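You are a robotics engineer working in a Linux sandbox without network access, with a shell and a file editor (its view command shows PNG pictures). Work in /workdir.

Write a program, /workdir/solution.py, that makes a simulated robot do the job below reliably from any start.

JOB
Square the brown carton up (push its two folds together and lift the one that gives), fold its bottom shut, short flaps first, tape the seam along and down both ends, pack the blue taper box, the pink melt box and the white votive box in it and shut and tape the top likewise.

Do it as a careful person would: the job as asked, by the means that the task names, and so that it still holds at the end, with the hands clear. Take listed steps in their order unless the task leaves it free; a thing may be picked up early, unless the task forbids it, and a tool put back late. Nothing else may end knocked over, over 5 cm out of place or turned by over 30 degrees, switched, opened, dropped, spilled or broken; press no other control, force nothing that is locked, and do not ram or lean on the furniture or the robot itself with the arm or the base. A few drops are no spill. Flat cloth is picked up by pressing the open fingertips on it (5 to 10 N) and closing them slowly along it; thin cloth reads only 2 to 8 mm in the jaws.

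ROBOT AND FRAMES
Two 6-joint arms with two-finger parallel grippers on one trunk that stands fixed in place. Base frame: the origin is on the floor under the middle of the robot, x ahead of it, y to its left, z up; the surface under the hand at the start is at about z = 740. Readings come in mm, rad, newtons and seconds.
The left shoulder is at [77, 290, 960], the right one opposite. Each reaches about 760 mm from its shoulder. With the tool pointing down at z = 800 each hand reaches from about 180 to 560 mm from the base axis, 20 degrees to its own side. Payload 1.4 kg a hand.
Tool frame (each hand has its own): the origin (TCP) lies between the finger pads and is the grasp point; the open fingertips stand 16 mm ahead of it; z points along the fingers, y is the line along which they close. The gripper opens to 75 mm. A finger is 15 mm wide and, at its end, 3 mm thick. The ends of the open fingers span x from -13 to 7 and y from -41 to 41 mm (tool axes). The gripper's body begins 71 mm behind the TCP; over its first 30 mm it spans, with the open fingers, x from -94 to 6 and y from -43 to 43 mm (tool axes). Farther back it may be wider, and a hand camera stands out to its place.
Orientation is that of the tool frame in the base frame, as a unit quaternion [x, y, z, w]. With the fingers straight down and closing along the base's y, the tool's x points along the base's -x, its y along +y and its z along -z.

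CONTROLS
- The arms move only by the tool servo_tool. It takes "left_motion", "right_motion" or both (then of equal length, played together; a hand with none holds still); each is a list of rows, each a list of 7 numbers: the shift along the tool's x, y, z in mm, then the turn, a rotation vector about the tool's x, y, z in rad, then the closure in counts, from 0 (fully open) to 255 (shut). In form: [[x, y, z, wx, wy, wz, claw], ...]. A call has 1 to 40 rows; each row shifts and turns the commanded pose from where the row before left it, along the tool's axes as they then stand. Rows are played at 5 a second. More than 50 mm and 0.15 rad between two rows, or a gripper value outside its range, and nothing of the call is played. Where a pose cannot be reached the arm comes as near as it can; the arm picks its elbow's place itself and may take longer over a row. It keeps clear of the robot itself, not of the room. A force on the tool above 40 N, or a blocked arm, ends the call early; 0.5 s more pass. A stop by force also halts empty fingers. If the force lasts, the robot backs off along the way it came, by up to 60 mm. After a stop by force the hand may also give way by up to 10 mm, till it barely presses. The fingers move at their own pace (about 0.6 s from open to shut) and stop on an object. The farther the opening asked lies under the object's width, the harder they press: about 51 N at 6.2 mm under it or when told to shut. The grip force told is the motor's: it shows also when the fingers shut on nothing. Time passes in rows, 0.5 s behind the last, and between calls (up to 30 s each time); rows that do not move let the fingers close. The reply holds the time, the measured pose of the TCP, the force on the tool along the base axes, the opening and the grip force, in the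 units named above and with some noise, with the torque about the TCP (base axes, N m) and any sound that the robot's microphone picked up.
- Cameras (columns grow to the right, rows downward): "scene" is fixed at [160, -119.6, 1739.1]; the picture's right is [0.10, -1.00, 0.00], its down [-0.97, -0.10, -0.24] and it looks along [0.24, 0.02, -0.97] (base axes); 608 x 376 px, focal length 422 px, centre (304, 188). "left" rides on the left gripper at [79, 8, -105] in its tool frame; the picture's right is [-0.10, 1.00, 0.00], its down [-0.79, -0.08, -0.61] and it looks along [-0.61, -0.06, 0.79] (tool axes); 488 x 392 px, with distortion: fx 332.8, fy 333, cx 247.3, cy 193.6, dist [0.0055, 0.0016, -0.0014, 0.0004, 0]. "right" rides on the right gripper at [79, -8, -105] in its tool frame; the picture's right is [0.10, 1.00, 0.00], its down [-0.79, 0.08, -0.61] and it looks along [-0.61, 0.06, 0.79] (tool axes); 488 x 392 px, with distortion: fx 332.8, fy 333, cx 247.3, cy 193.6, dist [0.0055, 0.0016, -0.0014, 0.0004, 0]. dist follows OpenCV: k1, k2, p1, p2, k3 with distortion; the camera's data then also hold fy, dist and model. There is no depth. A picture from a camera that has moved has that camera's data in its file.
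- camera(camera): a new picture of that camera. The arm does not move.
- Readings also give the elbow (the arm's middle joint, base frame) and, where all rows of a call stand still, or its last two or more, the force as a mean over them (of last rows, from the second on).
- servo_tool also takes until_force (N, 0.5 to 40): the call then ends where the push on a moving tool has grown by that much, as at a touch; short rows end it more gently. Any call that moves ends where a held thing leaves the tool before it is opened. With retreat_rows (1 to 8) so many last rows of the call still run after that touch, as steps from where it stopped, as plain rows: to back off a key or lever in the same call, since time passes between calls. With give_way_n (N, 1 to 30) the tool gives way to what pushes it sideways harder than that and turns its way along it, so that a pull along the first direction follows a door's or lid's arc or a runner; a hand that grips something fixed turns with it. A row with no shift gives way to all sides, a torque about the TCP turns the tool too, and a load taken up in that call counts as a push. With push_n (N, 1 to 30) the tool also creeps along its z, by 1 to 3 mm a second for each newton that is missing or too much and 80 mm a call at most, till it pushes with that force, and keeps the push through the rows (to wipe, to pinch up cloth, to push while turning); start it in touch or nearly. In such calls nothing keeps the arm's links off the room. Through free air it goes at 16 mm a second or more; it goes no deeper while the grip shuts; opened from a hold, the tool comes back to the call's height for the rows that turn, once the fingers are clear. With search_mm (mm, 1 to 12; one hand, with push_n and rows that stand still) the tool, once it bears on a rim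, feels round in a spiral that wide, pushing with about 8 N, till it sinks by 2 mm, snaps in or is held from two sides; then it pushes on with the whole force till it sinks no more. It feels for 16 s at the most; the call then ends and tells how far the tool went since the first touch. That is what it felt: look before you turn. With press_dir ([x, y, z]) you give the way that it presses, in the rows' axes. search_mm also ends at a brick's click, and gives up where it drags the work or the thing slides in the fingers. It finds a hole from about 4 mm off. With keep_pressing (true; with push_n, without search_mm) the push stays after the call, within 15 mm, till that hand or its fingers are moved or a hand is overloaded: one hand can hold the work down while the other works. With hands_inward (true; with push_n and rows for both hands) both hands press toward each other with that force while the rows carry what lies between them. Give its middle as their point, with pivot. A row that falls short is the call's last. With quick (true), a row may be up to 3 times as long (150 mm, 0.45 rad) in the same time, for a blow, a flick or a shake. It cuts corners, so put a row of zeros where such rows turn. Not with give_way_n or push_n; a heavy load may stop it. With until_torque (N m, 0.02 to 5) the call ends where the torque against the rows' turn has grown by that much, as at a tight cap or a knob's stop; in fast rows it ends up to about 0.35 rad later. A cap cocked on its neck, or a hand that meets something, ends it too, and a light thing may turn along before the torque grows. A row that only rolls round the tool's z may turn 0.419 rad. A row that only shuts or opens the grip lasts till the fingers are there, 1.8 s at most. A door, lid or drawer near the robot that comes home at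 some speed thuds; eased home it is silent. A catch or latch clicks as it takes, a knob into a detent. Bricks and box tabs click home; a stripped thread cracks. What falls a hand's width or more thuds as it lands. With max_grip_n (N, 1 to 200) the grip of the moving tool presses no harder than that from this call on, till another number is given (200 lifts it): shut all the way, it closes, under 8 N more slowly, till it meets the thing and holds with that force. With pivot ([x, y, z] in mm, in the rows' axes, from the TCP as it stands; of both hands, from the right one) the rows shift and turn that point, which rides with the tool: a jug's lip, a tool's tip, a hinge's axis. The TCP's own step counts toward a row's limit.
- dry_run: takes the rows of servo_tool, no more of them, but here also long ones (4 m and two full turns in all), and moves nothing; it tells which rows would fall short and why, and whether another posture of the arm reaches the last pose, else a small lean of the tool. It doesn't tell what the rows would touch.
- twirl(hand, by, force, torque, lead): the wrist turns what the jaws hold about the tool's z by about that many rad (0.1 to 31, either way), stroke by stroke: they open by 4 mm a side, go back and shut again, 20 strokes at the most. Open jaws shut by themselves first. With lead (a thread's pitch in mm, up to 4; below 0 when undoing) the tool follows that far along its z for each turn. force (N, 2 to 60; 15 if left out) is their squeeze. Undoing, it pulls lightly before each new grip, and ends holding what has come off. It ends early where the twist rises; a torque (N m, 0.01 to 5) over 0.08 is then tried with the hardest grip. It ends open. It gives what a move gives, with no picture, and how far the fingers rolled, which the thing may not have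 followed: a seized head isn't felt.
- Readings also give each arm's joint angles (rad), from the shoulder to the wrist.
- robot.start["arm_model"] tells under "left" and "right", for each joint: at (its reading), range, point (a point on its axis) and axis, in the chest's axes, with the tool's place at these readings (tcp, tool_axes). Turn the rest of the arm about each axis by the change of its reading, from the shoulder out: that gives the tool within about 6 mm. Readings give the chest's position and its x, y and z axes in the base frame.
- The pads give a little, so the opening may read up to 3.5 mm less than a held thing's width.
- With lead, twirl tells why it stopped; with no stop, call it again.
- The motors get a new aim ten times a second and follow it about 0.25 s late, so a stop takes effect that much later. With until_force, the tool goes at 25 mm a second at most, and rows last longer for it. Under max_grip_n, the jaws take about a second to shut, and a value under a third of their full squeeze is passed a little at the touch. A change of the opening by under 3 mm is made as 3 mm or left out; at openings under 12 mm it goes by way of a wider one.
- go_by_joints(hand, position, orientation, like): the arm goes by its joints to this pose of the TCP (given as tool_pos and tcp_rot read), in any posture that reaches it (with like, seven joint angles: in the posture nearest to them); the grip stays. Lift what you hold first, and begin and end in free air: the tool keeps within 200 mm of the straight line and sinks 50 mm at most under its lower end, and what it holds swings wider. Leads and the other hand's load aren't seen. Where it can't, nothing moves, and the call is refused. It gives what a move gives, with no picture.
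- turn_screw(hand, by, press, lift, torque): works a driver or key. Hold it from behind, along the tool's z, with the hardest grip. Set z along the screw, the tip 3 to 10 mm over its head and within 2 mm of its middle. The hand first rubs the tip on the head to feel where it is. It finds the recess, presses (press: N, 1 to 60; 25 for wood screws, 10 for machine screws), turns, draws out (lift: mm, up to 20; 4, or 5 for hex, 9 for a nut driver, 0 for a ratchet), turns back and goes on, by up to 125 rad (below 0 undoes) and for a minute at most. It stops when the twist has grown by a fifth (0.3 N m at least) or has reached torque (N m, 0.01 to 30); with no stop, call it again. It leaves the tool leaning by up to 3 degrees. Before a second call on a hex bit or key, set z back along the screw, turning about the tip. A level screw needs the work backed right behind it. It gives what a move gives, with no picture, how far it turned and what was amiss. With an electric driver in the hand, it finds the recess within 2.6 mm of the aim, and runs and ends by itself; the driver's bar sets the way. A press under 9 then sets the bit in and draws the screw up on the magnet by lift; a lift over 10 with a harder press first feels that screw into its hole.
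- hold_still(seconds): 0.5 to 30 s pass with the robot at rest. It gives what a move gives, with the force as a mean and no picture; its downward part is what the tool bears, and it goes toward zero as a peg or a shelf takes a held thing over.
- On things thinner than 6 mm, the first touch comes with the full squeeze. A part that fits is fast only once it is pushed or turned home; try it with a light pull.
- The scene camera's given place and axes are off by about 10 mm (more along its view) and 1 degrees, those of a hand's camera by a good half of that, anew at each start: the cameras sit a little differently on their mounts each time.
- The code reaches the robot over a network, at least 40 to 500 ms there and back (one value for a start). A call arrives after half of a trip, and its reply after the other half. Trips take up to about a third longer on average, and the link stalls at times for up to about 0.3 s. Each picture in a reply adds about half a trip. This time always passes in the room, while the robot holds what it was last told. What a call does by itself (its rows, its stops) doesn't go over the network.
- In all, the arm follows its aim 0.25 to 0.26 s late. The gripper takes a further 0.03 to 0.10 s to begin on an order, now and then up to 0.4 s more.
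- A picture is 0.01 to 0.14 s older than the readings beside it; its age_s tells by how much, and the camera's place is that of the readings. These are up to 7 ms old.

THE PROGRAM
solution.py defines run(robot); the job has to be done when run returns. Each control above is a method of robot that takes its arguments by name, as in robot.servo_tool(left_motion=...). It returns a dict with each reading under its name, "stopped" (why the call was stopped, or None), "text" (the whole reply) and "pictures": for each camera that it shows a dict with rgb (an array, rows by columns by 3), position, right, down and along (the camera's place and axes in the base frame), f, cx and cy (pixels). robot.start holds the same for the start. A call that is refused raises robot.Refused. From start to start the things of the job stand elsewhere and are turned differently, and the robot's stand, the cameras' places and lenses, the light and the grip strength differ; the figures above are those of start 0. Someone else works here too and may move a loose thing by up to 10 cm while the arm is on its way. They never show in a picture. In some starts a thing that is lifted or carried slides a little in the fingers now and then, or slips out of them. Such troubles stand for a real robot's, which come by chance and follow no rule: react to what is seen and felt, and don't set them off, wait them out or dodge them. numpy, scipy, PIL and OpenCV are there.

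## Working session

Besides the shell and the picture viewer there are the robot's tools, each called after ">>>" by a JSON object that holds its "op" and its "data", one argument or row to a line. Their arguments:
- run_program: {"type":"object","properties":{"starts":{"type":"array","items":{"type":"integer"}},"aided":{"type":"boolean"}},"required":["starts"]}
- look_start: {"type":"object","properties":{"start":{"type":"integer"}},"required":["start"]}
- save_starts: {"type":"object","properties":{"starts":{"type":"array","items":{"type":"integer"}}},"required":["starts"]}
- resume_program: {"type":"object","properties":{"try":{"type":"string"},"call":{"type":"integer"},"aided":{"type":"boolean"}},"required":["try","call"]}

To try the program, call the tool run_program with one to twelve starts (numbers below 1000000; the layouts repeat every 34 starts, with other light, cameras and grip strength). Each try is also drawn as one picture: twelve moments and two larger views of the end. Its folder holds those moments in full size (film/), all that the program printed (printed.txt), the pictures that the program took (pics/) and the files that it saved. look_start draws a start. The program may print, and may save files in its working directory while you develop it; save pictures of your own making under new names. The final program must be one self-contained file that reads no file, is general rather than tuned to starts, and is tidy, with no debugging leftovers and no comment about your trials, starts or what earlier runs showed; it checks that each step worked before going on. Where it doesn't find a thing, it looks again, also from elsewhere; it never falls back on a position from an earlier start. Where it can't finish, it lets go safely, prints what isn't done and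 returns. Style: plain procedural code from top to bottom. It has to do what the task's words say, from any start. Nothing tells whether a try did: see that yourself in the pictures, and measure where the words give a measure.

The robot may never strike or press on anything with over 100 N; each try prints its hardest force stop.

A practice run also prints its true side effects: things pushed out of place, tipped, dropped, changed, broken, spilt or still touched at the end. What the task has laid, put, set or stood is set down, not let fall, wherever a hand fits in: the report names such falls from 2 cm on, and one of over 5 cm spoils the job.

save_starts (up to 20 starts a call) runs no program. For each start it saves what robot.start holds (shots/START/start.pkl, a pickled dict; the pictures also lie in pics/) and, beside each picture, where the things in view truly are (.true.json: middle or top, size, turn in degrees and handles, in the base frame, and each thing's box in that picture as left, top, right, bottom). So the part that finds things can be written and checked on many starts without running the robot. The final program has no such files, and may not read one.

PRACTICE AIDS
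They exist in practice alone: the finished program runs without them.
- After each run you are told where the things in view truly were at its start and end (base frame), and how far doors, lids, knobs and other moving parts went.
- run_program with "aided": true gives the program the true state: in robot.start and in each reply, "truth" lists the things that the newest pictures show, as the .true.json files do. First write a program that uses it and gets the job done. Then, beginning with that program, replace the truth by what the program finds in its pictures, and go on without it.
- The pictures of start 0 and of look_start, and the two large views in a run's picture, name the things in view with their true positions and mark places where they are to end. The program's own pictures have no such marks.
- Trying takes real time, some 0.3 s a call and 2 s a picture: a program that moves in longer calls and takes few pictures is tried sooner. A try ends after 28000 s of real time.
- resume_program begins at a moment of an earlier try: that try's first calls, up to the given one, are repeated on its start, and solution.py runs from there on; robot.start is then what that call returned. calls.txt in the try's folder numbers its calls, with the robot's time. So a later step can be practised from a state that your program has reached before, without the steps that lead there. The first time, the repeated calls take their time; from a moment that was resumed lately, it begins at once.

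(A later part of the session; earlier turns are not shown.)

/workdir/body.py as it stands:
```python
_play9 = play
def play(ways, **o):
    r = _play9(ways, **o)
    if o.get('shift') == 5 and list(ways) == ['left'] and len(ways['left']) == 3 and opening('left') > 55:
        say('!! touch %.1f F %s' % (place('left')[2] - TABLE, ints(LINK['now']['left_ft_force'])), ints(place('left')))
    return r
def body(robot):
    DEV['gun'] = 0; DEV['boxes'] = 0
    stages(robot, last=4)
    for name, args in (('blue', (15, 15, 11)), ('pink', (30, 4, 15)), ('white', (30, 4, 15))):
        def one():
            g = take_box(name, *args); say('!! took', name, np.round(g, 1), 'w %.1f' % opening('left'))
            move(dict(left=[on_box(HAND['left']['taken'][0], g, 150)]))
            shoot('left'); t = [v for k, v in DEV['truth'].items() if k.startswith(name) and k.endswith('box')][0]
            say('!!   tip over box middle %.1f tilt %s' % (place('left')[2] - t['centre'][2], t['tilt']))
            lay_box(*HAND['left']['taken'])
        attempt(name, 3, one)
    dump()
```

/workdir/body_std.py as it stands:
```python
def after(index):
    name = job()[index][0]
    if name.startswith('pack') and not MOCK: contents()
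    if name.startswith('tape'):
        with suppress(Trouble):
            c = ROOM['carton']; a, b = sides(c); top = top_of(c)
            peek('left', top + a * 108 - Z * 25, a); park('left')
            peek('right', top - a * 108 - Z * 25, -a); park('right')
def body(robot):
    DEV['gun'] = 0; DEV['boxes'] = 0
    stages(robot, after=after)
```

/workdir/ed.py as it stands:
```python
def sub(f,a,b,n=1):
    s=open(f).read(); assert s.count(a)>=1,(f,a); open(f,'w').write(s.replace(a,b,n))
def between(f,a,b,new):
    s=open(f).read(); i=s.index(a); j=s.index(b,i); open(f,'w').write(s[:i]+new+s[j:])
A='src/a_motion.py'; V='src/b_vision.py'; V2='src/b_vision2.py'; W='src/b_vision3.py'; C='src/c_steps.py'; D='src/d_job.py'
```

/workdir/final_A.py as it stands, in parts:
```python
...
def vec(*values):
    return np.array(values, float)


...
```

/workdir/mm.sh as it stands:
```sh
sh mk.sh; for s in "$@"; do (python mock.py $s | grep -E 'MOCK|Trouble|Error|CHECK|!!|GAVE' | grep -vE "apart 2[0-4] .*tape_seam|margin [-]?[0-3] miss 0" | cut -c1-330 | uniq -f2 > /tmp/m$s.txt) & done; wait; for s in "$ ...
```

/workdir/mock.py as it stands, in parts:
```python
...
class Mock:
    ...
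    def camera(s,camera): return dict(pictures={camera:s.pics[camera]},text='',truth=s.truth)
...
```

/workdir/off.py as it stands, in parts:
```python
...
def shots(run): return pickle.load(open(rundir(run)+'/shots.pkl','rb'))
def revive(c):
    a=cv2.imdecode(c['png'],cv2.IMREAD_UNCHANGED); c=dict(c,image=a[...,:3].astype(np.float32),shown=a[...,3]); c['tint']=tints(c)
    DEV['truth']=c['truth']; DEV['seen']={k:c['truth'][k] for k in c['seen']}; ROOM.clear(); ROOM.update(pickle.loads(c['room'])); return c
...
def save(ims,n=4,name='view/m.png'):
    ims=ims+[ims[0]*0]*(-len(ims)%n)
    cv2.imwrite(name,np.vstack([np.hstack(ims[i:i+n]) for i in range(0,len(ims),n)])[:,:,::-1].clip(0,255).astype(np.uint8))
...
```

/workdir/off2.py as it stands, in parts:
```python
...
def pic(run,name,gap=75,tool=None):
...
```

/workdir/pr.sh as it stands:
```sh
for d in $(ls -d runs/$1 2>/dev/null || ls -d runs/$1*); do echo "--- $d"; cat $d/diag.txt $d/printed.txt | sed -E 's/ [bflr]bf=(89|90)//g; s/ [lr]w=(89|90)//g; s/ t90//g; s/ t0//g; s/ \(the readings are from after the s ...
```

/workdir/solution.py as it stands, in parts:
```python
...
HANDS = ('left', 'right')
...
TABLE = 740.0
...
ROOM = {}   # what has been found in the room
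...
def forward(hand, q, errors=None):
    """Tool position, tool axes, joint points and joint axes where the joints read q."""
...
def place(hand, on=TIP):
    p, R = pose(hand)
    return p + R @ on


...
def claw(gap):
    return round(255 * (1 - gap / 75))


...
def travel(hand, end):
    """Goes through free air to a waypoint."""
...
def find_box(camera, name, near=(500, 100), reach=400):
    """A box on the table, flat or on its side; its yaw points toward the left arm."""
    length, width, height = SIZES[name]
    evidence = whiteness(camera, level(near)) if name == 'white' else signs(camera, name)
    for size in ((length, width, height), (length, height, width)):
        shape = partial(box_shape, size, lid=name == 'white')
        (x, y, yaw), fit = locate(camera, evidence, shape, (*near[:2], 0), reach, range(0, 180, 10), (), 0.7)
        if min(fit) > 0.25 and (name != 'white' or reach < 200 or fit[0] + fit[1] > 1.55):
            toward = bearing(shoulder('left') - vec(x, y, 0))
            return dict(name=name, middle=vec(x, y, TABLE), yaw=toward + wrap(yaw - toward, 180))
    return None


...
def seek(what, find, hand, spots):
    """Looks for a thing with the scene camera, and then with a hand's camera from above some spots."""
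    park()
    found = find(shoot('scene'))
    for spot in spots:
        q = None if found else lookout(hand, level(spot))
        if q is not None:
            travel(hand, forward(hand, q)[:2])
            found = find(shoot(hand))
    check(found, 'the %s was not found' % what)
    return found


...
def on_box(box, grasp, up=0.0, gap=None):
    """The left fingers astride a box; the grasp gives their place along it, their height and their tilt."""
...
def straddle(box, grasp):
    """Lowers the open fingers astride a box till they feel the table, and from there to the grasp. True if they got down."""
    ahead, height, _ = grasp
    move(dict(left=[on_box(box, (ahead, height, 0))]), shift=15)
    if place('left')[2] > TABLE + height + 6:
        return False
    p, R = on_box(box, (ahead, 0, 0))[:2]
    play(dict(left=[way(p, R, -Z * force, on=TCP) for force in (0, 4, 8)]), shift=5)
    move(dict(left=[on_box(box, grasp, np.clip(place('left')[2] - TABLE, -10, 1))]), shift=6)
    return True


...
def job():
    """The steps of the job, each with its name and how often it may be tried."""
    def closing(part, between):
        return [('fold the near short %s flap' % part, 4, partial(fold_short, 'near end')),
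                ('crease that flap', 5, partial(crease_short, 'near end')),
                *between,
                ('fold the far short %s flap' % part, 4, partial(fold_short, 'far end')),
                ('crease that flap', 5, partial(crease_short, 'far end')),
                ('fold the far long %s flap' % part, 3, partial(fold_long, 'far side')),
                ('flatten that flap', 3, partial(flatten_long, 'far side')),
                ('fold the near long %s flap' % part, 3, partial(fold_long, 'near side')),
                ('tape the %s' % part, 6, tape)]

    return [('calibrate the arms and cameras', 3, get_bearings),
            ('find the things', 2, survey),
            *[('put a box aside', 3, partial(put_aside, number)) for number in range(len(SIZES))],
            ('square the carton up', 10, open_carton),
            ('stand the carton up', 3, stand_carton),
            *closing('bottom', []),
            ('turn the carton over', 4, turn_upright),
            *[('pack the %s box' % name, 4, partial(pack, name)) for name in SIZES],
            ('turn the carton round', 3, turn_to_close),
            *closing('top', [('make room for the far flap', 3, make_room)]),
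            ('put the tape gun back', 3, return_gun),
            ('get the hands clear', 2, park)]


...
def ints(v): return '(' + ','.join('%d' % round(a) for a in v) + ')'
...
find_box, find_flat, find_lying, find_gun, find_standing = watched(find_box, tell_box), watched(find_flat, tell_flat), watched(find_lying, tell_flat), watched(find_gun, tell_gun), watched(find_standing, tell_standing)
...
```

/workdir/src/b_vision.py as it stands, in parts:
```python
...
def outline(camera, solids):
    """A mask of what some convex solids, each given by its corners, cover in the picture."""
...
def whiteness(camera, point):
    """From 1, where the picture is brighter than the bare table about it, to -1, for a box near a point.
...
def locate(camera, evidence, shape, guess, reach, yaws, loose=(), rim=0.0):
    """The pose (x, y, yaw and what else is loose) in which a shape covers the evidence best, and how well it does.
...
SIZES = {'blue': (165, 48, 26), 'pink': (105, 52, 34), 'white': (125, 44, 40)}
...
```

```bash
cd /workdir; for s in 201 206 200; do G='!!' W=150 sh pr.sh 104_start$s; done
```

```text
--- runs/104_start201
!! touch -2.6 F (1,-1,10) (381,253,737)
!! touch -0.4 F (3,0,12) (486,132,740)
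!! touch 2.0 F (6,-2,13) (537,92,742)
!! touch 1.4 F (0,2,12) (306,586,741)
!! took blue [14.7 17.3 15.2] w 47.9
!!   tip over box middle 5.3 tilt 3
!! touch -3.1 F (0,2,9) (308,405,737)
!! took pink [28.1 17.9  3.9] w 51.1
!!   tip over box middle 1.4 tilt 0
!! touch -3.7 F (1,2,8) (301,319,736)
!! took white [30.7 22.9  4.2] w 43.8
!!   tip over box middle 3.8 tilt 0
--- runs/104_start206
!! #57 find the things: the white box was not found survey:1627 seek_box:1583 seek:948
!! #72 find the things: the white box was not found survey:1627 seek_box:1583 seek:948
!! touch -9.4 F (1,-1,8) (435,150,731)
!! took blue [14.9  6.  15.2] w 47.9
!!   tip over box middle -6.2 tilt 6
!! touch -7.0 F (1,0,8) (353,19,733)
!! took pink [32.9 10.8  4.6] w 51.1
!!   tip over box middle -3.7 tilt 0
--- runs/104_start200
!! touch -6.0 F (-1,3,9) (341,11,734)
!! touch -8.2 F (-1,0,8) (441,138,732)
!! touch -7.9 F (1,0,8) (464,54,732)
!! touch -6.1 F (1,2,8) (309,394,734)
!! took blue [15.7  9.1 15.5] w 48.1
!!   tip over box middle -3.6 tilt 0
!! touch -5.1 F (1,1,8) (311,536,735)
!! took pink [32.5 11.   4.8] w 51.1
!!   tip over box middle -5.4 tilt 0
!! touch -6.2 F (1,-1,8) (308,264,734)
!! took white [30.8 18.6  4.5] w 44.0
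!!   tip over box middle -1.8 tilt 0
```

```bash
cd /workdir; grep -n "box" runs/104_start206/*.txt | grep -v calls | head -16 | cut -c1-150; cat > t104.py <<'E'
exec(open('off2.py').read())
say=lambda *a: None
ims=[]
for c0 in shots('104_start206'):
    if 40<c0['n']<58 and (c0['name']=='left' or c0['n']>44 and not ims):
        c=revive(c0); ev=whiteness(c,vec(500,100,740)); shape=partial(box_shape,SIZES['white'],lid=True)
        at,fit=locate(c,ev,shape,(500,100,0),400,range(0,180,10),(),0.7); print(c['n'],c['name'],at.round(),np.round(fit,2))
        im=np.dstack([(ev+1)*127]*3); m=outline(c,shape(*at)); im[(m-cv2.erode(m,np.ones((3,3))))>0]=(255,0,0); ims.append(np.vstack([cv2.resize(x,(360,260)) for x in (c['image'],im)]))
Image.fromarray(np.hstack(ims).astype(np.uint8)).save('/tmp/v.png')
E
python t104.py
```

```text
runs/104_start206/diag.txt:10:#47 s box  blue (456,144,178) err(-3,0,0) fit(83,100)
runs/104_start206/diag.txt:11:#48 s box  pink (389,23,191) err(-3,0,0) fit(99,100)
runs/104_start206/diag.txt:12:#49 s box NOT FOUND at(640,48,152) fit(99,54)
runs/104_start206/diag.txt:13:#51 l box NOT FOUND at(636,341,88) fit(58,63)
runs/104_start206/diag.txt:14:#53 l box NOT FOUND at(492,506,89) fit(49,15)
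runs/104_start206/diag.txt:15:#55 l box NOT FOUND at(714,-267,86) fit(60,55)
runs/104_start206/diag.txt:16:#57 l box NOT FOUND at(632,48,152) fit(76,71)
runs/104_start206/diag.txt:17:!! #57 find the things: the white box was not found survey:1627 seek_box:1583 seek:948
runs/104_start206/diag.txt:20:#62 s box  blue (456,144,178) err(-3,0,0) fit(83,100)
runs/104_start206/diag.txt:21:#63 s box  pink (389,23,191) err(-3,0,0) fit(99,100)
runs/104_start206/diag.txt:22:#64 s box NOT FOUND at(640,48,152) fit(99,52)
runs/104_start206/diag.txt:23:#66 l box NOT FOUND at(636,342,90) fit(59,55)
runs/104_start206/diag.txt:24:#68 l box NOT FOUND at(492,502,90) fit(49,16)
runs/104_start206/diag.txt:25:#70 l box NOT FOUND at(723,-200,90) fit(41,40)
runs/104_start206/diag.txt:26:#72 l box NOT FOUND at(633,48,151) fit(76,67)
runs/104_start206/diag.txt:27:!! #72 find the things: the white box was not found survey:1627 seek_box:1583 seek:948
46 scene [640.  48. 152.] [    1.      0.5 10523.9]
51 left [636. 341.  89.] [    0.6     0.6 41694.8]
53 left [492. 506.  89.] [    0.5     0.1 32019.6]
55 left [ 722. -213.   90.] [    0.6     0.3 37723.4]
57 left [632.  48. 152.] [    0.8     0.7 55866.8]
```

View /tmp/v.png

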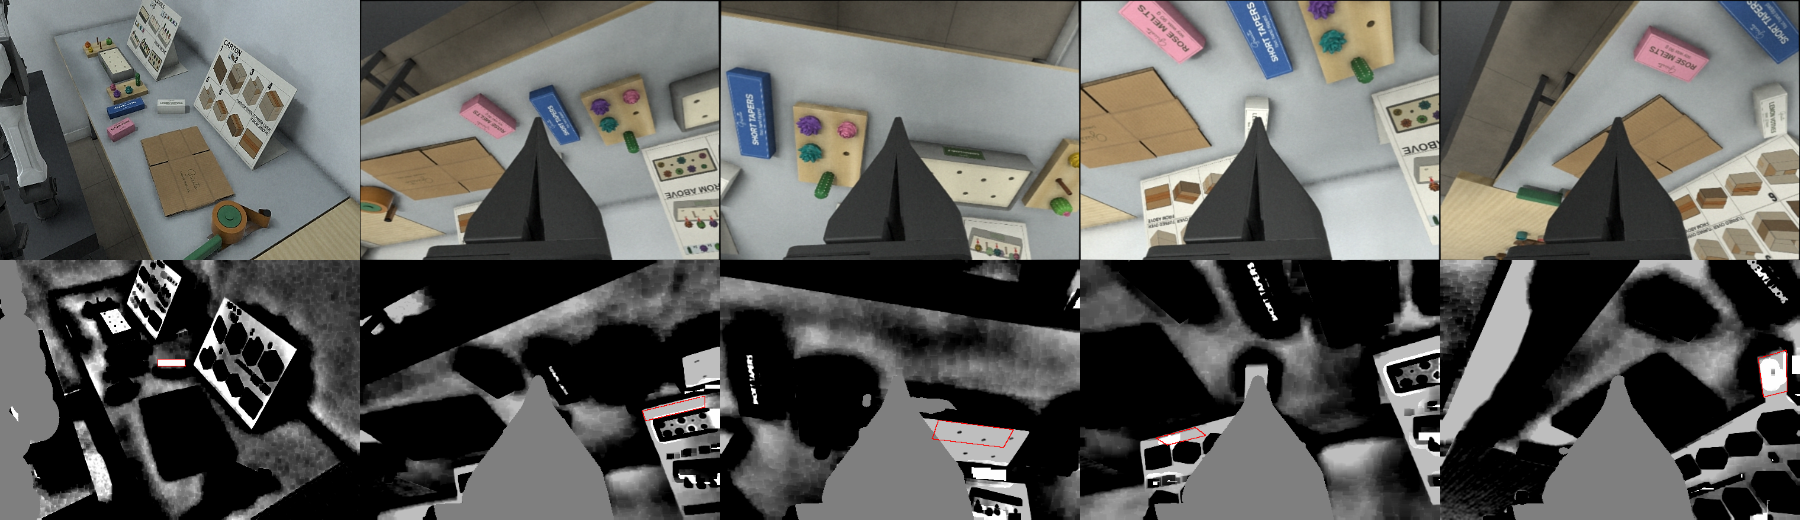

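```bash
cd /workdir; python - <<'P'
exec(open('ed.py').read())
sub(W,"""        if min(fit) > 0.25 and (name != 'white' or reach < 200 or fit[0] + fit[1] > 1.55):""","""        if min(fit) > 0.25 and (name != 'white' or reach < 200 or 2 * fit[0] + fit[1] > (2.05 if camera['name'] in HANDS else 2.3)):""")
sub(W,"travel(hand, forward(hand, q)[:2])","travel(hand, (*forward(hand, q)[:2], claw(75)))")
sub(C,"p, R = on_box(box, (ahead, 0, 0))[:2]","p, R = on_box(box, (ahead, -4, 0))[:2]")
sub(C,"np.clip(place('left')[2] - TABLE, -10, 1)","np.clip(place('left')[2] - TABLE, -13, 1)")
sub(D,"('pack the %s box' % name, 4,","('pack the %s box' % name, 6,")
sub(D,"('put a box aside', 3,","('put a box aside', 4,")
sub(D,"('find the things', 2,","('find the things', 3,")
P
cp body_std.py body.py; sh mm.sh 12 4 | cut -c1-100; cat > t105.py <<'E'
exec(open('off2.py').read())
say=lambda *a: None
import collections
res=collections.Counter(); bad=[]
for d in sorted(glob.glob('runs/102_*')):
    fs=sorted(glob.glob(d+'/pics/*_scene.png')); r=os.path.basename(d)
    ROOM.pop('front',None)
    a=find_box(pic(r,os.path.basename(fs[3])[:-4]),'white'); b=find_box(pic(r,os.path.basename(fs[-2])[:-4]),'white')
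    print(r[-3:],a and ints(a['middle']),b and ints(b['middle']),end=' | ')
E
python t105.py; sh fin.sh; rm -rf old/src_105; cp -r src old/src_105; cp solution.py final_B.py
```

```text
-- 12
MOCK deviations {'within_reach': 68, 'take_box': 7, 'straddle': 5, 'lay_box': 0, 'hook_box': 49, 'dr
MOCK END, time 1469
-- 4
MOCK deviations {'within_reach': 51, 'take_box': 4, 'straddle': 8, 'lay_box': 0, 'hook_box': 42, 'dr
MOCK END, time 1433
200 (558,38,740) None | 201 (620,146,740) (300,316,740) | 202 (485,16,740) (188,388,740) | 203 (526,-6,740) None | 204 (557,92,740) None | 205 (465,61,740) None | 206 (580,16,740) None | 207 (636,67,740) None | 208 (708,311,740) None | 209 (572,168,740) None | 210 (632,110,740) None | 211 (560,175,740) None | unused ['run'] dups []
undefined []
1871 lines; longest 135 over140 0
[]
```

>>> {"op": "run_program", "data": {
  "starts": [212,213,214,215,216,217,218,219,220,221,222,223]
}}

```text
start 212: the program ran to its end; ended at 1510 s after 626 calls; force stops 0; side effects: none; picture: runs/105_start212/film.png
truly, at the start (base frame, mm): brown carton middle [520.0, -148.0, 742.0], turned -110.0 degrees; blue taper box middle [512.0, 73.0, 753.0], turned -124.0 degrees; brown carton inside top [478.0, -133.0, 818.0], turned -110.0 degrees; pink melt box middle [355.0, 11.0, 757.0], turned -169.0 degrees; white votive box middle [368.0, 119.0, 760.0], turned 39.0 degrees; brown carton back bottom flap middle [385.0, -258.0, 751.0], turned to 0.0 degrees (shut 90.0, open 0.0); brown carton right bottom flap middle [378.0, -288.0, 744.0], turned to -0.0 degrees (shut 90.0, open 0.0); brown carton front bottom flap middle [437.0, -117.0, 742.0], turned to 0.0 degrees (shut 90.0, open 0.0); brown carton back wall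 middle [468.0, -289.0, 751.0], turned to 178.0 degrees (shut 90.0, open 0.0); brown carton left bottom flap middle [451.0, -90.0, 748.0], turned to 0.0 degrees (shut 90.0, open 0.0); brown carton left wall middle [531.0, -120.0, 748.0], turned to 2.0 degrees (shut 90.0, open 0.0); brown carton back top flap middle [552.0, -319.0, 751.0], turned to 0.0 degrees (shut 90.0, open 0.0); purple wax rosette middle [448.0, 236.0, 766.0], turned 132.0 degrees; brown carton front top flap middle [604.0, -179.0, 742.0], turned to 0.0 degrees (shut 90.0, open 0.0); brown carton left top flap middle [610.0, -149.0, 748.0], turned to 0.0 degrees (shut 90.0, open 0.0); pink wax bloom middle [448.0, 294.0, 766.0], turned 95.0 degrees
truly, at the end (base frame, mm): brown carton middle [410.0, -151.0, 792.0], turned 143.0 degrees; white votive box middle [401.0, -47.0, 793.0], turned 57.0 degrees
truly, parts that move: brown carton back bottom flap turns from 90 (shut) to 0 (open) degrees: 0 at the start, -16.6 to 90.4 on the way, 90 at the end; brown carton right bottom flap turns from 90 (shut) to 0 (open) degrees: -0 at the start, -0 to 161.7 on the way, 89.7 at the end; brown carton front bottom flap turns from 90 (shut) to 0 (open) degrees: 0 at the start, -0.2 to 90.4 on the way, 90 at the end; brown carton back wall turns from 90 (shut) to 0 (open) degrees: 178 at the start, 45 to 178 on the way, 92.6 at the end; brown carton left bottom flap turns from 90 (shut) to 0 (open) degrees: 0 at the start, 0 to 163.2 on the way, 89.7 at the end; brown carton left wall turns from 90 (shut) to 0 (open) degrees: 2 at the start, 2 to 135.1 on the way, 87.4 at the end; brown carton back top flap turns from 90 (shut) to 0 (open) degrees: 0 at the start, -3.5 to 90.3 on the way, 90.3 at the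 end; brown carton front top flap turns from 90 (shut) to 0 (open) degrees: 0 at the start, -12.1 to 90.3 on the way, 90.2 at the end
The carton is packed and taped shut.

start 213: the program ran to its end; ended at 1631 s after 668 calls; force stops 0; side effects: none; picture: runs/105_start213/film.png
truly, at the start (base frame, mm): blue taper box middle [640.0, 112.0, 753.0], turned -19.0 degrees; brown carton inside top [481.0, -128.0, 818.0], turned -100.0 degrees; pink melt box middle [482.0, 111.0, 757.0], turned 6.0 degrees; white votive box middle [683.0, 4.0, 760.0], turned 2.0 degrees; brown carton back bottom flap middle [411.0, -268.0, 751.0], turned to 0.0 degrees (shut 90.0, open 0.0); brown carton back wall middle [498.0, -283.0, 751.0], turned to 178.0 degrees (shut 90.0, open 0.0); brown carton front bottom flap middle [437.0, -120.0, 742.0], turned to 0.0 degrees (shut 90.0, open 0.0); brown carton left bottom flap middle [446.0, -91.0, 748.0], turned to 0.0 degrees (shut 90.0, open 0.0); brown carton left wall middle [530.0, -106.0, 748.0], turned to 2.0 degrees (shut 90.0, open 0.0); brown carton back top flap middle [586.0, -299.0, 751.0], turned to 0.0 degrees (shut 90.0, open 0.0); concrete candle trough middle [578.0, 490.0, 763.0], turned -90.0 degrees; yellow wax bloom middle [498.0, 686.0, 766.0], turned -53.0 degrees; pink wax bloom middle [498.0, 294.0, 766.0], turned 95.0 degrees; brown carton front top flap middle [612.0, -152.0, 742.0], turned to 0.0 degrees (shut 90.0, open 0.0); brown carton left top flap middle [613.0, -121.0, 748.0], turned to 0.0 degrees (shut 90.0, open 0.0); wooden tube wick middle [558.0, 686.0, 771.0], turned -90.0 degrees
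truly, at the end (base frame, mm): brown carton middle [426.0, -141.0, 792.0], turned 140.0 degrees; white votive box middle [419.0, -31.0, 793.0], turned 43.0 degrees
truly, parts that move: brown carton back bottom flap turns from 90 (shut) to 0 (open) degrees: 0 at the start, -15.8 to 90.5 on the way, 90 at the end; brown carton back wall turns from 90 (shut) to 0 (open) degrees: 178 at the start, 45 to 178 on the way, 92.6 at the end; brown carton front bottom flap turns from 90 (shut) to 0 (open) degrees: 0 at the start, -2.1 to 90.4 on the way, 90 at the end; brown carton left bottom flap turns from 90 (shut) to 0 (open) degrees: 0 at the start, 0 to 160.2 on the way, 89.7 at the end; brown carton left wall turns from 90 (shut) to 0 (open) degrees: 2 at the start, 2 to 135 on the way, 87.4 at the end; brown carton back top flap turns from 90 (shut) to 0 (open) degrees: 0 at the start, -2.6 to 90.3 on the way, 90.3 at the end; brown carton front top flap turns from 90 (shut) to 0 (open) degrees: 0 at the start, -12.3 to 90.3 on the way, 90.2 at the end; brown carton left top flap turns from 90 (shut) to 0 (open) degrees: 0 at the start, -1.5 to 149.9 on the way, 90 at the end
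At 1112 s, could not pack the white box: stopped in row 6 (left hand): the held thing left the tool; the commanded pose is now the measured one.
The carton is packed and taped shut.

start 214: the program ran to its end; ended at 1430 s after 630 calls; force stops 0; side effects: none; picture: runs/105_start214/film.png
truly, at the start (base frame, mm): brown carton middle [435.0, -85.0, 742.0], turned -91.0 degrees; blue taper box middle [485.0, 228.0, 753.0], turned 5.0 degrees; brown carton inside top [390.0, -85.0, 818.0], turned -91.0 degrees; pink melt box middle [465.0, 116.0, 757.0], turned 114.0 degrees; white votive box middle [613.0, 126.0, 760.0], turned -169.0 degrees; brown carton left bottom flap middle [350.0, -54.0, 748.0], turned to 0.0 degrees (shut 90.0, open 0.0); brown carton front bottom flap middle [346.0, -84.0, 742.0], turned to 0.0 degrees (shut 90.0, open 0.0); brown carton left wall middle [435.0, -55.0, 748.0], turned to 2.0 degrees (shut 90.0, open 0.0); brown carton back bottom flap middle [345.0, -234.0, 751.0], turned to 0.0 degrees (shut 90.0, open 0.0); brown carton back wall middle [434.0, -235.0, 751.0], turned to 178.0 degrees (shut 90.0, open 0.0); brown carton left top flap middle [520.0, -56.0, 748.0], turned to 0.0 degrees (shut 90.0, open 0.0); brown carton front top flap middle [524.0, -86.0, 742.0], turned to 0.0 degrees (shut 90.0, open 0.0); brown carton back top flap middle [522.0, -236.0, 751.0], turned to 0.0 degrees (shut 90.0, open 0.0); purple wax rosette middle [448.0, 336.0, 766.0], turned 132.0 degrees; teal wax rosette middle [508.0, 336.0, 766.0], turned -154.0 degrees; pink wax bloom middle [448.0, 394.0, 766.0], turned 95.0 degrees
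truly, at the end (base frame, mm): brown carton middle [409.0, -160.0, 792.0], turned 140.0 degrees; white votive box middle [404.0, -49.0, 793.0], turned -138.0 degrees
truly, parts that move: brown carton left bottom flap turns from 90 (shut) to 0 (open) degrees: 0 at the start, -0.5 to 161.2 on the way, 89.7 at the end; brown carton front bottom flap turns from 90 (shut) to 0 (open) degrees: 0 at the start, -0.2 to 90.4 on the way, 90 at the end; brown carton left wall turns from 90 (shut) to 0 (open) degrees: 2 at the start, 2 to 135 on the way, 87.4 at the end; brown carton back bottom flap turns from 90 (shut) to 0 (open) degrees: 0 at the start, -19.2 to 90.4 on the way, 90 at the end; brown carton back wall turns from 90 (shut) to 0 (open) degrees: 178 at the start, 45 to 178 on the way, 92.6 at the end; brown carton left top flap turns from 90 (shut) to 0 (open) degrees: 0 at the start, -1.5 to 149.8 on the way, 90 at the end; brown carton front top flap turns from 90 (shut) to 0 (open) degrees: 0 at the start, -9.3 to 90.3 on the way, 90.2 at the end; brown carton back top flap turns from 90 (shut) to 0 (open) degrees: 0 at the start, -2.3 to 90.3 on the way, 90.3 at the end
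The carton is packed and taped shut.

start 215: the program ran to its end; ended at 1537 s after 649 calls; force stops 0; side effects: none; picture: runs/105_start215/film.png
truly, at the start (base frame, mm): brown carton middle [429.0, -194.0, 742.0], turned -86.0 degrees; blue taper box middle [622.0, 74.0, 753.0], turned -148.0 degrees; brown carton inside top [384.0, -197.0, 818.0], turned -86.0 degrees; pink melt box middle [464.0, -10.0, 757.0], turned 149.0 degrees; white votive box middle [620.0, -39.0, 760.0], turned 1.0 degrees; purple wax rosette middle [448.0, 186.0, 766.0], turned 132.0 degrees; pink wax bloom middle [448.0, 244.0, 766.0], turned 95.0 degrees; brown carton front bottom flap middle [340.0, -200.0, 742.0], turned to 0.0 degrees (shut 90.0, open 0.0); brown carton left bottom flap middle [342.0, -170.0, 748.0], turned to 0.0 degrees (shut 90.0, open 0.0); brown carton back bottom flap middle [350.0, -349.0, 751.0], turned to 0.0 degrees (shut 90.0, open 0.0); plant board middle [508.0, 215.0, 750.0], turned -90.0 degrees; brown carton left wall middle [427.0, -164.0, 748.0], turned to 2.0 degrees (shut 90.0, open 0.0); brown carton back wall middle [439.0, -343.0, 751.0], turned to 178.0 degrees (shut 90.0, open 0.0); tall wax cactus middle [568.0, 215.0, 782.0], turned -117.0 degrees; brown carton left top flap middle [511.0, -158.0, 748.0], turned to 0.0 degrees (shut 90.0, open 0.0); brown carton front top flap middle [517.0, -188.0, 742.0], turned to 0.0 degrees (shut 90.0, open 0.0)
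truly, at the end (base frame, mm): brown carton middle [424.0, -145.0, 792.0], turned 143.0 degrees; white votive box middle [420.0, -35.0, 793.0], turned 39.0 degrees
truly, parts that move: brown carton front bottom flap turns from 90 (shut) to 0 (open) degrees: 0 at the start, -0.3 to 90.3 on the way, 90 at the end; brown carton left bottom flap turns from 90 (shut) to 0 (open) degrees: 0 at the start, 0 to 161.9 on the way, 89.7 at the end; brown carton back bottom flap turns from 90 (shut) to 0 (open) degrees: 0 at the start, -18 to 90.4 on the way, 90 at the end; brown carton left wall turns from 90 (shut) to 0 (open) degrees: 2 at the start, 2 to 135.1 on the way, 87.8 at the end; brown carton back wall turns from 90 (shut) to 0 (open) degrees: 178 at the start, 45 to 178 on the way, 92.2 at the end; brown carton left top flap turns from 90 (shut) to 0 (open) degrees: 0 at the start, -1.4 to 149.6 on the way, 90 at the end; brown carton front top flap turns from 90 (shut) to 0 (open) degrees: 0 at the start, -9.3 to 90.3 on the way, 90.2 at the end; brown carton back top flap turns from 90 (shut) to 0 (open) degrees: 0 at the start, -2.6 to 90.3 on the way, 90.3 at the end
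The carton is packed and taped shut.

start 216: the program ran to its end; ended at 1627 s after 655 calls; force stops 0; side effects: none; picture: runs/105_start216/film.png
truly, at the start (base frame, mm): brown carton middle [488.0, -231.0, 742.0], turned -99.0 degrees; blue taper box middle [521.0, 78.0, 753.0], turned -33.0 degrees; brown carton inside top [444.0, -224.0, 818.0], turned -99.0 degrees; pink melt box middle [436.0, -44.0, 757.0], turned 10.0 degrees; white votive box middle [702.0, -30.0, 760.0], turned 24.0 degrees; brown carton front bottom flap middle [401.0, -217.0, 742.0], turned to 0.0 degrees (shut 90.0, open 0.0); brown carton left bottom flap middle [409.0, -188.0, 748.0], turned to 0.0 degrees (shut 90.0, open 0.0); brown carton back bottom flap middle [377.0, -365.0, 751.0], turned to 0.0 degrees (shut 90.0, open 0.0); brown carton left wall middle [493.0, -201.0, 748.0], turned to 2.0 degrees (shut 90.0, open 0.0); brown carton back wall middle [465.0, -379.0, 751.0], turned to 178.0 degrees (shut 90.0, open 0.0); pink wax bloom middle [498.0, 244.0, 766.0], turned 95.0 degrees; brown carton left top flap middle [577.0, -214.0, 748.0], turned to 0.0 degrees (shut 90.0, open 0.0); brown carton front top flap middle [576.0, -245.0, 742.0], turned to 0.0 degrees (shut 90.0, open 0.0); concrete candle trough middle [578.0, 440.0, 763.0], turned -90.0 degrees; purple wax rosette middle [498.0, 186.0, 766.0], turned 132.0 degrees; brown carton back top flap middle [553.0, -393.0, 751.0], turned to 0.0 degrees (shut 90.0, open 0.0)
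truly, at the end (base frame, mm): brown carton middle [423.0, -159.0, 792.0], turned 141.0 degrees; white votive box middle [414.0, -44.0, 793.0], turned 48.0 degrees
truly, parts that move: brown carton front bottom flap turns from 90 (shut) to 0 (open) degrees: 0 at the start, -0.2 to 90.4 on the way, 90 at the end; brown carton left bottom flap turns from 90 (shut) to 0 (open) degrees: 0 at the start, 0 to 163.5 on the way, 89.7 at the end; brown carton back bottom flap turns from 90 (shut) to 0 (open) degrees: 0 at the start, -16.8 to 90.4 on the way, 90 at the end; brown carton left wall turns from 90 (shut) to 0 (open) degrees: 2 at the start, 2 to 135 on the way, 87.4 at the end; brown carton back wall turns from 90 (shut) to 0 (open) degrees: 178 at the start, 45 to 178 on the way, 92.6 at the end; brown carton left top flap turns from 90 (shut) to 0 (open) degrees: 0 at the start, -1.5 to 149.8 on the way, 90 at the end; brown carton front top flap turns from 90 (shut) to 0 (open) degrees: 0 at the start, -7.8 to 90.3 on the way, 90.2 at the end; brown carton back top flap turns from 90 (shut) to 0 (open) degrees: 0 at the start, -3.6 to 90.3 on the way, 90.3 at the end
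The carton is packed and taped shut.

start 217: the program ran to its end; ended at 1612 s after 647 calls; force stops 0; side effects: none; picture: runs/105_start217/film.png
truly, at the start (base frame, mm): blue taper box middle [458.0, 185.0, 753.0], turned 155.0 degrees; brown carton inside top [483.0, -105.0, 818.0], turned -90.0 degrees; pink melt box middle [473.0, 65.0, 757.0], turned -4.0 degrees; white votive box middle [700.0, 106.0, 760.0], turned 105.0 degrees; pink wax bloom middle [498.0, 344.0, 766.0], turned 95.0 degrees; brown carton front bottom flap middle [439.0, -105.0, 742.0], turned to 0.0 degrees (shut 90.0, open 0.0); brown carton left bottom flap middle [443.0, -75.0, 748.0], turned to 0.0 degrees (shut 90.0, open 0.0); concrete candle trough middle [578.0, 540.0, 763.0], turned -90.0 degrees; brown carton back bottom flap middle [439.0, -255.0, 751.0], turned to 0.0 degrees (shut 90.0, open 0.0); purple wax rosette middle [498.0, 286.0, 766.0], turned 132.0 degrees; yellow wax bloom middle [498.0, 736.0, 766.0], turned -53.0 degrees; brown carton left wall middle [528.0, -75.0, 748.0], turned to 2.0 degrees (shut 90.0, open 0.0); plant board middle [558.0, 315.0, 750.0], turned -90.0 degrees; teal wax rosette middle [558.0, 286.0, 766.0], turned -154.0 degrees; brown carton back wall middle [528.0, -255.0, 751.0], turned to 178.0 degrees (shut 90.0, open 0.0); wooden tube wick middle [558.0, 736.0, 771.0], turned -90.0 degrees
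truly, at the end (base frame, mm): brown carton middle [424.0, -158.0, 792.0], turned 141.0 degrees; white votive box middle [411.0, -54.0, 793.0], turned -135.0 degrees
truly, parts that move: brown carton front bottom flap turns from 90 (shut) to 0 (open) degrees: 0 at the start, -0.2 to 90.4 on the way, 90 at the end; brown carton left bottom flap turns from 90 (shut) to 0 (open) degrees: 0 at the start, -0.1 to 160 on the way, 89.7 at the end; brown carton back bottom flap turns from 90 (shut) to 0 (open) degrees: 0 at the start, -15.8 to 90.4 on the way, 90 at the end; brown carton left wall turns from 90 (shut) to 0 (open) degrees: 2 at the start, 2 to 135.1 on the way, 87.4 at the end; brown carton back wall turns from 90 (shut) to 0 (open) degrees: 178 at the start, 45 to 178 on the way, 92.6 at the end; brown carton left top flap turns from 90 (shut) to 0 (open) degrees: 0 at the start, -1.5 to 149.7 on the way, 90 at the end; brown carton front top flap turns from 90 (shut) to 0 (open) degrees: 0 at the start, -13.3 to 90.3 on the way, 90.2 at the end; brown carton back top flap turns from 90 (shut) to 0 (open) degrees: 0 at the start, -3.8 to 90.3 on the way, 90.3 at the end
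The carton is packed and taped shut.

start 218: the program ran to its end; ended at 1582 s after 685 calls; force stops 1, the hardest at 40 N; side effects: none; picture: runs/105_start218/film.png
truly, at the start (base frame, mm): blue taper box middle [469.0, 122.0, 753.0], turned 18.0 degrees; brown carton inside top [481.0, -162.0, 818.0], turned -102.0 degrees; pink melt box middle [393.0, 29.0, 757.0], turned 176.0 degrees; white votive box middle [672.0, 132.0, 760.0], turned 61.0 degrees; concrete candle trough middle [528.0, 490.0, 763.0], turned -90.0 degrees; pink wax bloom middle [448.0, 294.0, 766.0], turned 95.0 degrees; yellow wax bloom middle [448.0, 686.0, 766.0], turned -53.0 degrees; wooden tube wick middle [508.0, 686.0, 771.0], turned -90.0 degrees; brown carton front bottom flap middle [438.0, -153.0, 742.0], turned to 0.0 degrees (shut 90.0, open 0.0); brown carton left bottom flap middle [448.0, -124.0, 748.0], turned to 0.0 degrees (shut 90.0, open 0.0); brown carton back bottom flap middle [407.0, -299.0, 751.0], turned to 0.0 degrees (shut 90.0, open 0.0); purple wax rosette middle [448.0, 236.0, 766.0], turned 132.0 degrees; orange wax rosette middle [448.0, 744.0, 766.0], turned -90.0 degrees; brown carton right bottom flap middle [405.0, -330.0, 744.0], turned to -0.0 degrees (shut 90.0, open 0.0); plant board middle [508.0, 265.0, 750.0], turned -90.0 degrees; plant board middle [508.0, 715.0, 750.0], turned -90.0 degrees
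truly, at the end (base frame, mm): brown carton middle [415.0, -156.0, 792.0], turned 144.0 degrees; white votive box middle [396.0, -49.0, 793.0], turned 51.0 degrees
truly, parts that move: brown carton front bottom flap turns from 90 (shut) to 0 (open) degrees: 0 at the start, -0.4 to 90.4 on the way, 90 at the end; brown carton left bottom flap turns from 90 (shut) to 0 (open) degrees: 0 at the start, 0 to 159.9 on the way, 89.7 at the end; brown carton back bottom flap turns from 90 (shut) to 0 (open) degrees: 0 at the start, -15.6 to 90.4 on the way, 90 at the end; brown carton right bottom flap turns from 90 (shut) to 0 (open) degrees: -0 at the start, -0 to 163.3 on the way, 89.7 at the end; brown carton left wall turns from 90 (shut) to 0 (open) degrees: 2 at the start, 2 to 135.1 on the way, 88 at the end; brown carton left top flap turns from 90 (shut) to 0 (open) degrees: 0 at the start, -1.5 to 149.7 on the way, 90 at the end; brown carton front top flap turns from 90 (shut) to 0 (open) degrees: 0 at the start, -12.8 to 90.3 on the way, 90.2 at the end; brown carton back wall turns from 90 (shut) to 0 (open) degrees: 178 at the start, 45 to 178 on the way, 92 at the end
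At 120 s, could not put a box aside: stopped in row 7 (left hand): the force on the tool passed its limit at 40 N (the readings are from after the stop); the commanded pose is now the measured one.
The carton is packed and taped shut.

start 219: the program ran to its end; ended at 1471 s after 652 calls; force stops 0; side effects: none; picture: runs/105_start219/film.png
truly, at the start (base frame, mm): brown carton middle [422.0, -120.0, 742.0], turned -102.0 degrees; blue taper box middle [394.0, 181.0, 753.0], turned 0.0 degrees; brown carton inside top [378.0, -110.0, 818.0], turned -102.0 degrees; pink melt box middle [386.0, 63.0, 757.0], turned -177.0 degrees; white votive box middle [553.0, 79.0, 760.0], turned 2.0 degrees; brown carton back bottom flap middle [303.0, -247.0, 751.0], turned to 0.0 degrees (shut 90.0, open 0.0); brown carton back wall middle [389.0, -266.0, 751.0], turned to 178.0 degrees (shut 90.0, open 0.0); brown carton front bottom flap middle [335.0, -101.0, 742.0], turned to 0.0 degrees (shut 90.0, open 0.0); brown carton left bottom flap middle [345.0, -72.0, 748.0], turned to 0.0 degrees (shut 90.0, open 0.0); brown carton left wall middle [428.0, -90.0, 748.0], turned to 2.0 degrees (shut 90.0, open 0.0); brown carton back top flap middle [476.0, -285.0, 751.0], turned to 0.0 degrees (shut 90.0, open 0.0); purple wax rosette middle [348.0, 286.0, 766.0], turned 132.0 degrees; brown carton front top flap middle [508.0, -139.0, 742.0], turned to 0.0 degrees (shut 90.0, open 0.0); teal wax rosette middle [408.0, 286.0, 766.0], turned -154.0 degrees; brown carton left top flap middle [511.0, -109.0, 748.0], turned to 0.0 degrees (shut 90.0, open 0.0); pink wax bloom middle [348.0, 344.0, 766.0], turned 95.0 degrees
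truly, at the end (base frame, mm): brown carton middle [403.0, -155.0, 792.0], turned 143.0 degrees; white votive box middle [397.0, -50.0, 793.0], turned 39.0 degrees
truly, parts that move: brown carton back bottom flap turns from 90 (shut) to 0 (open) degrees: 0 at the start, -15 to 90.4 on the way, 90 at the end; brown carton back wall turns from 90 (shut) to 0 (open) degrees: 178 at the start, 45 to 178 on the way, 91.9 at the end; brown carton front bottom flap turns from 90 (shut) to 0 (open) degrees: 0 at the start, -0.1 to 90.4 on the way, 90 at the end; brown carton left bottom flap turns from 90 (shut) to 0 (open) degrees: 0 at the start, 0 to 162.8 on the way, 89.7 at the end; brown carton left wall turns from 90 (shut) to 0 (open) degrees: 2 at the start, 2 to 135.1 on the way, 88.1 at the end; brown carton back top flap turns from 90 (shut) to 0 (open) degrees: 0 at the start, -2.7 to 90.3 on the way, 90.3 at the end; brown carton front top flap turns from 90 (shut) to 0 (open) degrees: 0 at the start, -10.9 to 90.3 on the way, 90.2 at the end; brown carton left top flap turns from 90 (shut) to 0 (open) degrees: 0 at the start, -1.5 to 149.8 on the way, 90 at the end
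At 309 s, could not square the carton up: the carton did not stay open.
The carton is packed and taped shut.

start 220: the program ran to its end; ended at 1905 s after 799 calls; force stops 0; side effects: none; picture: runs/105_start220/film.png
truly, at the start (base frame, mm): blue taper box middle [429.0, 183.0, 753.0], turned 2.0 degrees; brown carton inside top [454.0, -121.0, 818.0], turned -99.0 degrees; pink melt box middle [395.0, 108.0, 757.0], turned -7.0 degrees; white votive box middle [601.0, 84.0, 760.0], turned 150.0 degrees; brown carton back bottom flap middle [386.0, -262.0, 751.0], turned to 0.0 degrees (shut 90.0, open 0.0); brown carton front bottom flap middle [410.0, -114.0, 742.0], turned to 0.0 degrees (shut 90.0, open 0.0); brown carton back wall middle [473.0, -276.0, 751.0], turned to 178.0 degrees (shut 90.0, open 0.0); brown carton left bottom flap middle [419.0, -85.0, 748.0], turned to 0.0 degrees (shut 90.0, open 0.0); pink wax bloom middle [448.0, 344.0, 766.0], turned 95.0 degrees; brown carton left wall middle [503.0, -99.0, 748.0], turned to 2.0 degrees (shut 90.0, open 0.0); purple wax rosette middle [448.0, 286.0, 766.0], turned 132.0 degrees; brown carton back top flap middle [561.0, -291.0, 751.0], turned to 0.0 degrees (shut 90.0, open 0.0); brown carton front top flap middle [586.0, -143.0, 742.0], turned to 0.0 degrees (shut 90.0, open 0.0); brown carton left top flap middle [587.0, -113.0, 748.0], turned to 0.0 degrees (shut 90.0, open 0.0); concrete candle trough middle [528.0, 540.0, 763.0], turned -90.0 degrees; teal wax rosette middle [508.0, 286.0, 766.0], turned -154.0 degrees
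truly, at the end (base frame, mm): brown carton middle [409.0, -153.0, 792.0], turned 144.0 degrees; white votive box middle [416.0, -47.0, 793.0], turned -126.0 degrees
truly, parts that move: brown carton back bottom flap turns from 90 (shut) to 0 (open) degrees: 0 at the start, -16.3 to 90.4 on the way, 90 at the end; brown carton front bottom flap turns from 90 (shut) to 0 (open) degrees: 0 at the start, -0.2 to 90.4 on the way, 90 at the end; brown carton back wall turns from 90 (shut) to 0 (open) degrees: 178 at the start, 45 to 178 on the way, 92.5 at the end; brown carton left bottom flap turns from 90 (shut) to 0 (open) degrees: 0 at the start, 0 to 160.2 on the way, 89.7 at the end; brown carton left wall turns from 90 (shut) to 0 (open) degrees: 2 at the start, 2 to 135.1 on the way, 87.5 at the end; brown carton back top flap turns from 90 (shut) to 0 (open) degrees: 0 at the start, -6.7 to 90.3 on the way, 90.3 at the end; brown carton front top flap turns from 90 (shut) to 0 (open) degrees: 0 at the start, -18.4 to 90.3 on the way, 90.2 at the end; brown carton left top flap turns from 90 (shut) to 0 (open) degrees: 0 at the start, -1.4 to 150 on the way, 90 at the end
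At 835 s, could not tape the bottom: a move fell short.
At 971 s, could not tape the bottom: a move fell short.
The carton is packed and taped shut.

start 221: the program ran to its end; ended at 1643 s after 633 calls; force stops 0; side effects: none; picture: runs/105_start221/film.png
truly, at the start (base frame, mm): brown carton middle [428.0, -105.0, 742.0], turned -90.0 degrees; blue taper box middle [500.0, 104.0, 753.0], turned -110.0 degrees; brown carton inside top [383.0, -105.0, 818.0], turned -90.0 degrees; pink melt box middle [359.0, 116.0, 757.0], turned -158.0 degrees; white votive box middle [614.0, 112.0, 760.0], turned 106.0 degrees; concrete candle trough middle [478.0, 540.0, 763.0], turned -90.0 degrees; pink wax bloom middle [398.0, 344.0, 766.0], turned 95.0 degrees; brown carton left bottom flap middle [343.0, -75.0, 748.0], turned to 0.0 degrees (shut 90.0, open 0.0); brown carton front bottom flap middle [339.0, -105.0, 742.0], turned to 0.0 degrees (shut 90.0, open 0.0); purple wax rosette middle [398.0, 286.0, 766.0], turned 132.0 degrees; yellow wax bloom middle [398.0, 736.0, 766.0], turned -53.0 degrees; plant board middle [458.0, 315.0, 750.0], turned -90.0 degrees; teal wax rosette middle [458.0, 286.0, 766.0], turned -154.0 degrees; brown carton left wall middle [428.0, -75.0, 748.0], turned to 2.0 degrees (shut 90.0, open 0.0); tall wax cactus middle [518.0, 315.0, 782.0], turned -117.0 degrees; brown carton back bottom flap middle [339.0, -255.0, 751.0], turned to 0.0 degrees (shut 90.0, open 0.0)
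truly, at the end (base frame, mm): brown carton middle [410.0, -152.0, 792.0], turned 143.0 degrees; white votive box middle [400.0, -40.0, 793.0], turned -127.0 degrees
truly, parts that move: brown carton left bottom flap turns from 90 (shut) to 0 (open) degrees: 0 at the start, 0 to 163.6 on the way, 89.7 at the end; brown carton front bottom flap turns from 90 (shut) to 0 (open) degrees: 0 at the start, -0.2 to 90.4 on the way, 90 at the end; brown carton left wall turns from 90 (shut) to 0 (open) degrees: 2 at the start, 2 to 135 on the way, 87.6 at the end; brown carton back bottom flap turns from 90 (shut) to 0 (open) degrees: 0 at the start, -17.4 to 90.4 on the way, 90 at the end; brown carton left top flap turns from 90 (shut) to 0 (open) degrees: 0 at the start, -1.5 to 149.9 on the way, 90 at the end; brown carton front top flap turns from 90 (shut) to 0 (open) degrees: 0 at the start, -16.1 to 90.3 on the way, 90.2 at the end; brown carton back wall turns from 90 (shut) to 0 (open) degrees: 178 at the start, 45 to 178 on the way, 92.4 at the end; brown carton back top flap turns from 90 (shut) to 0 (open) degrees: 0 at the start, -3.6 to 90.3 on the way, 90.3 at the end
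The carton is packed and taped shut.

start 222: the program ran to its end; ended at 1483 s after 635 calls; force stops 0; side effects: none; picture: runs/105_start222/film.png
truly, at the start (base frame, mm): brown carton middle [428.0, -55.0, 742.0], turned -90.0 degrees; blue taper box middle [398.0, 200.0, 753.0], turned 2.0 degrees; brown carton inside top [383.0, -55.0, 818.0], turned -90.0 degrees; pink melt box middle [396.0, 118.0, 757.0], turned 5.0 degrees; white votive box middle [628.0, 174.0, 760.0], turned -110.0 degrees; brown carton front bottom flap middle [339.0, -55.0, 742.0], turned to 0.0 degrees (shut 90.0, open 0.0); purple wax rosette middle [398.0, 336.0, 766.0], turned 132.0 degrees; brown carton left bottom flap middle [343.0, -25.0, 748.0], turned to 0.0 degrees (shut 90.0, open 0.0); teal wax rosette middle [458.0, 336.0, 766.0], turned -154.0 degrees; brown carton back bottom flap middle [339.0, -205.0, 751.0], turned to 0.0 degrees (shut 90.0, open 0.0); brown carton left wall middle [428.0, -25.0, 748.0], turned to 2.0 degrees (shut 90.0, open 0.0); pink wax bloom middle [398.0, 394.0, 766.0], turned 95.0 degrees; brown carton back wall middle [428.0, -205.0, 751.0], turned to 178.0 degrees (shut 90.0, open 0.0); plant board middle [458.0, 365.0, 750.0], turned -90.0 degrees; tall wax cactus middle [518.0, 365.0, 782.0], turned -117.0 degrees; brown carton left top flap middle [513.0, -25.0, 748.0], turned to 0.0 degrees (shut 90.0, open 0.0)
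truly, at the end (base frame, mm): brown carton middle [406.0, -152.0, 792.0], turned 140.0 degrees; white votive box middle [406.0, -39.0, 795.0], turned -143.0 degrees
truly, parts that move: brown carton front bottom flap turns from 90 (shut) to 0 (open) degrees: 0 at the start, -0.2 to 90.3 on the way, 90 at the end; brown carton left bottom flap turns from 90 (shut) to 0 (open) degrees: 0 at the start, -0.1 to 157.8 on the way, 89.7 at the end; brown carton back bottom flap turns from 90 (shut) to 0 (open) degrees: 0 at the start, -19.4 to 90.4 on the way, 90 at the end; brown carton left wall turns from 90 (shut) to 0 (open) degrees: 2 at the start, 2 to 135 on the way, 87.4 at the end; brown carton back wall turns from 90 (shut) to 0 (open) degrees: 178 at the start, 45 to 178 on the way, 92.6 at the end; brown carton left top flap turns from 90 (shut) to 0 (open) degrees: 0 at the start, -1.5 to 149.8 on the way, 90 at the end; brown carton front top flap turns from 90 (shut) to 0 (open) degrees: 0 at the start, -13 to 90.3 on the way, 90.2 at the end; brown carton back top flap turns from 90 (shut) to 0 (open) degrees: 0 at the start, -2.6 to 90.3 on the way, 90.3 at the end
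The carton is packed and taped shut.

start 223: the program ran to its end; ended at 1482 s after 653 calls; force stops 0; side effects: none; picture: runs/105_start223/film.png
truly, at the start (base frame, mm): brown carton middle [389.0, -137.0, 742.0], turned -90.0 degrees; blue taper box middle [348.0, 100.0, 753.0], turned 2.0 degrees; brown carton inside top [344.0, -137.0, 818.0], turned -90.0 degrees; pink melt box middle [323.0, 15.0, 757.0], turned -4.0 degrees; white votive box middle [546.0, 51.0, 760.0], turned 79.0 degrees; brown carton back bottom flap middle [299.0, -287.0, 751.0], turned to 0.0 degrees (shut 90.0, open 0.0); brown carton back wall middle [388.0, -287.0, 751.0], turned to 178.0 degrees (shut 90.0, open 0.0); purple wax rosette middle [348.0, 236.0, 766.0], turned 132.0 degrees; brown carton front bottom flap middle [300.0, -137.0, 742.0], turned to 0.0 degrees (shut 90.0, open 0.0); brown carton left bottom flap middle [304.0, -107.0, 748.0], turned to 0.0 degrees (shut 90.0, open 0.0); teal wax rosette middle [408.0, 236.0, 766.0], turned -154.0 degrees; brown carton left wall middle [389.0, -107.0, 748.0], turned to 2.0 degrees (shut 90.0, open 0.0); brown carton back top flap middle [477.0, -287.0, 751.0], turned to 0.0 degrees (shut 90.0, open 0.0); pink wax bloom middle [348.0, 294.0, 766.0], turned 95.0 degrees; plant board middle [408.0, 265.0, 750.0], turned -90.0 degrees; tall wax cactus middle [468.0, 265.0, 782.0], turned -117.0 degrees
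truly, at the end (base frame, mm): brown carton middle [401.0, -173.0, 792.0], turned 145.0 degrees; white votive box middle [394.0, -64.0, 793.0], turned -138.0 degrees; yellow wax bloom middle [348.0, 686.0, 766.0], turned -53.0 degrees
truly, parts that move: brown carton back bottom flap turns from 90 (shut) to 0 (open) degrees: 0 at the start, -16.2 to 90.3 on the way, 90 at the end; brown carton back wall turns from 90 (shut) to 0 (open) degrees: 178 at the start, 45 to 178 on the way, 91.3 at the end; brown carton front bottom flap turns from 90 (shut) to 0 (open) degrees: 0 at the start, -0.1 to 90.3 on the way, 90 at the end; brown carton left bottom flap turns from 90 (shut) to 0 (open) degrees: 0 at the start, 0 to 160.7 on the way, 89.7 at the end; brown carton left wall turns from 90 (shut) to 0 (open) degrees: 2 at the start, 2 to 135.1 on the way, 88.7 at the end; brown carton back top flap turns from 90 (shut) to 0 (open) degrees: 0 at the start, -3 to 90.3 on the way, 90.3 at the end; brown carton left top flap turns from 90 (shut) to 0 (open) degrees: 0 at the start, -1.3 to 149.7 on the way, 90 at the end; brown carton front top flap turns from 90 (shut) to 0 (open) degrees: 0 at the start, -5.7 to 90.3 on the way, 90.2 at the end
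At 313 s, could not square the carton up: the carton did not stay open.
The carton is packed and taped shut.
```

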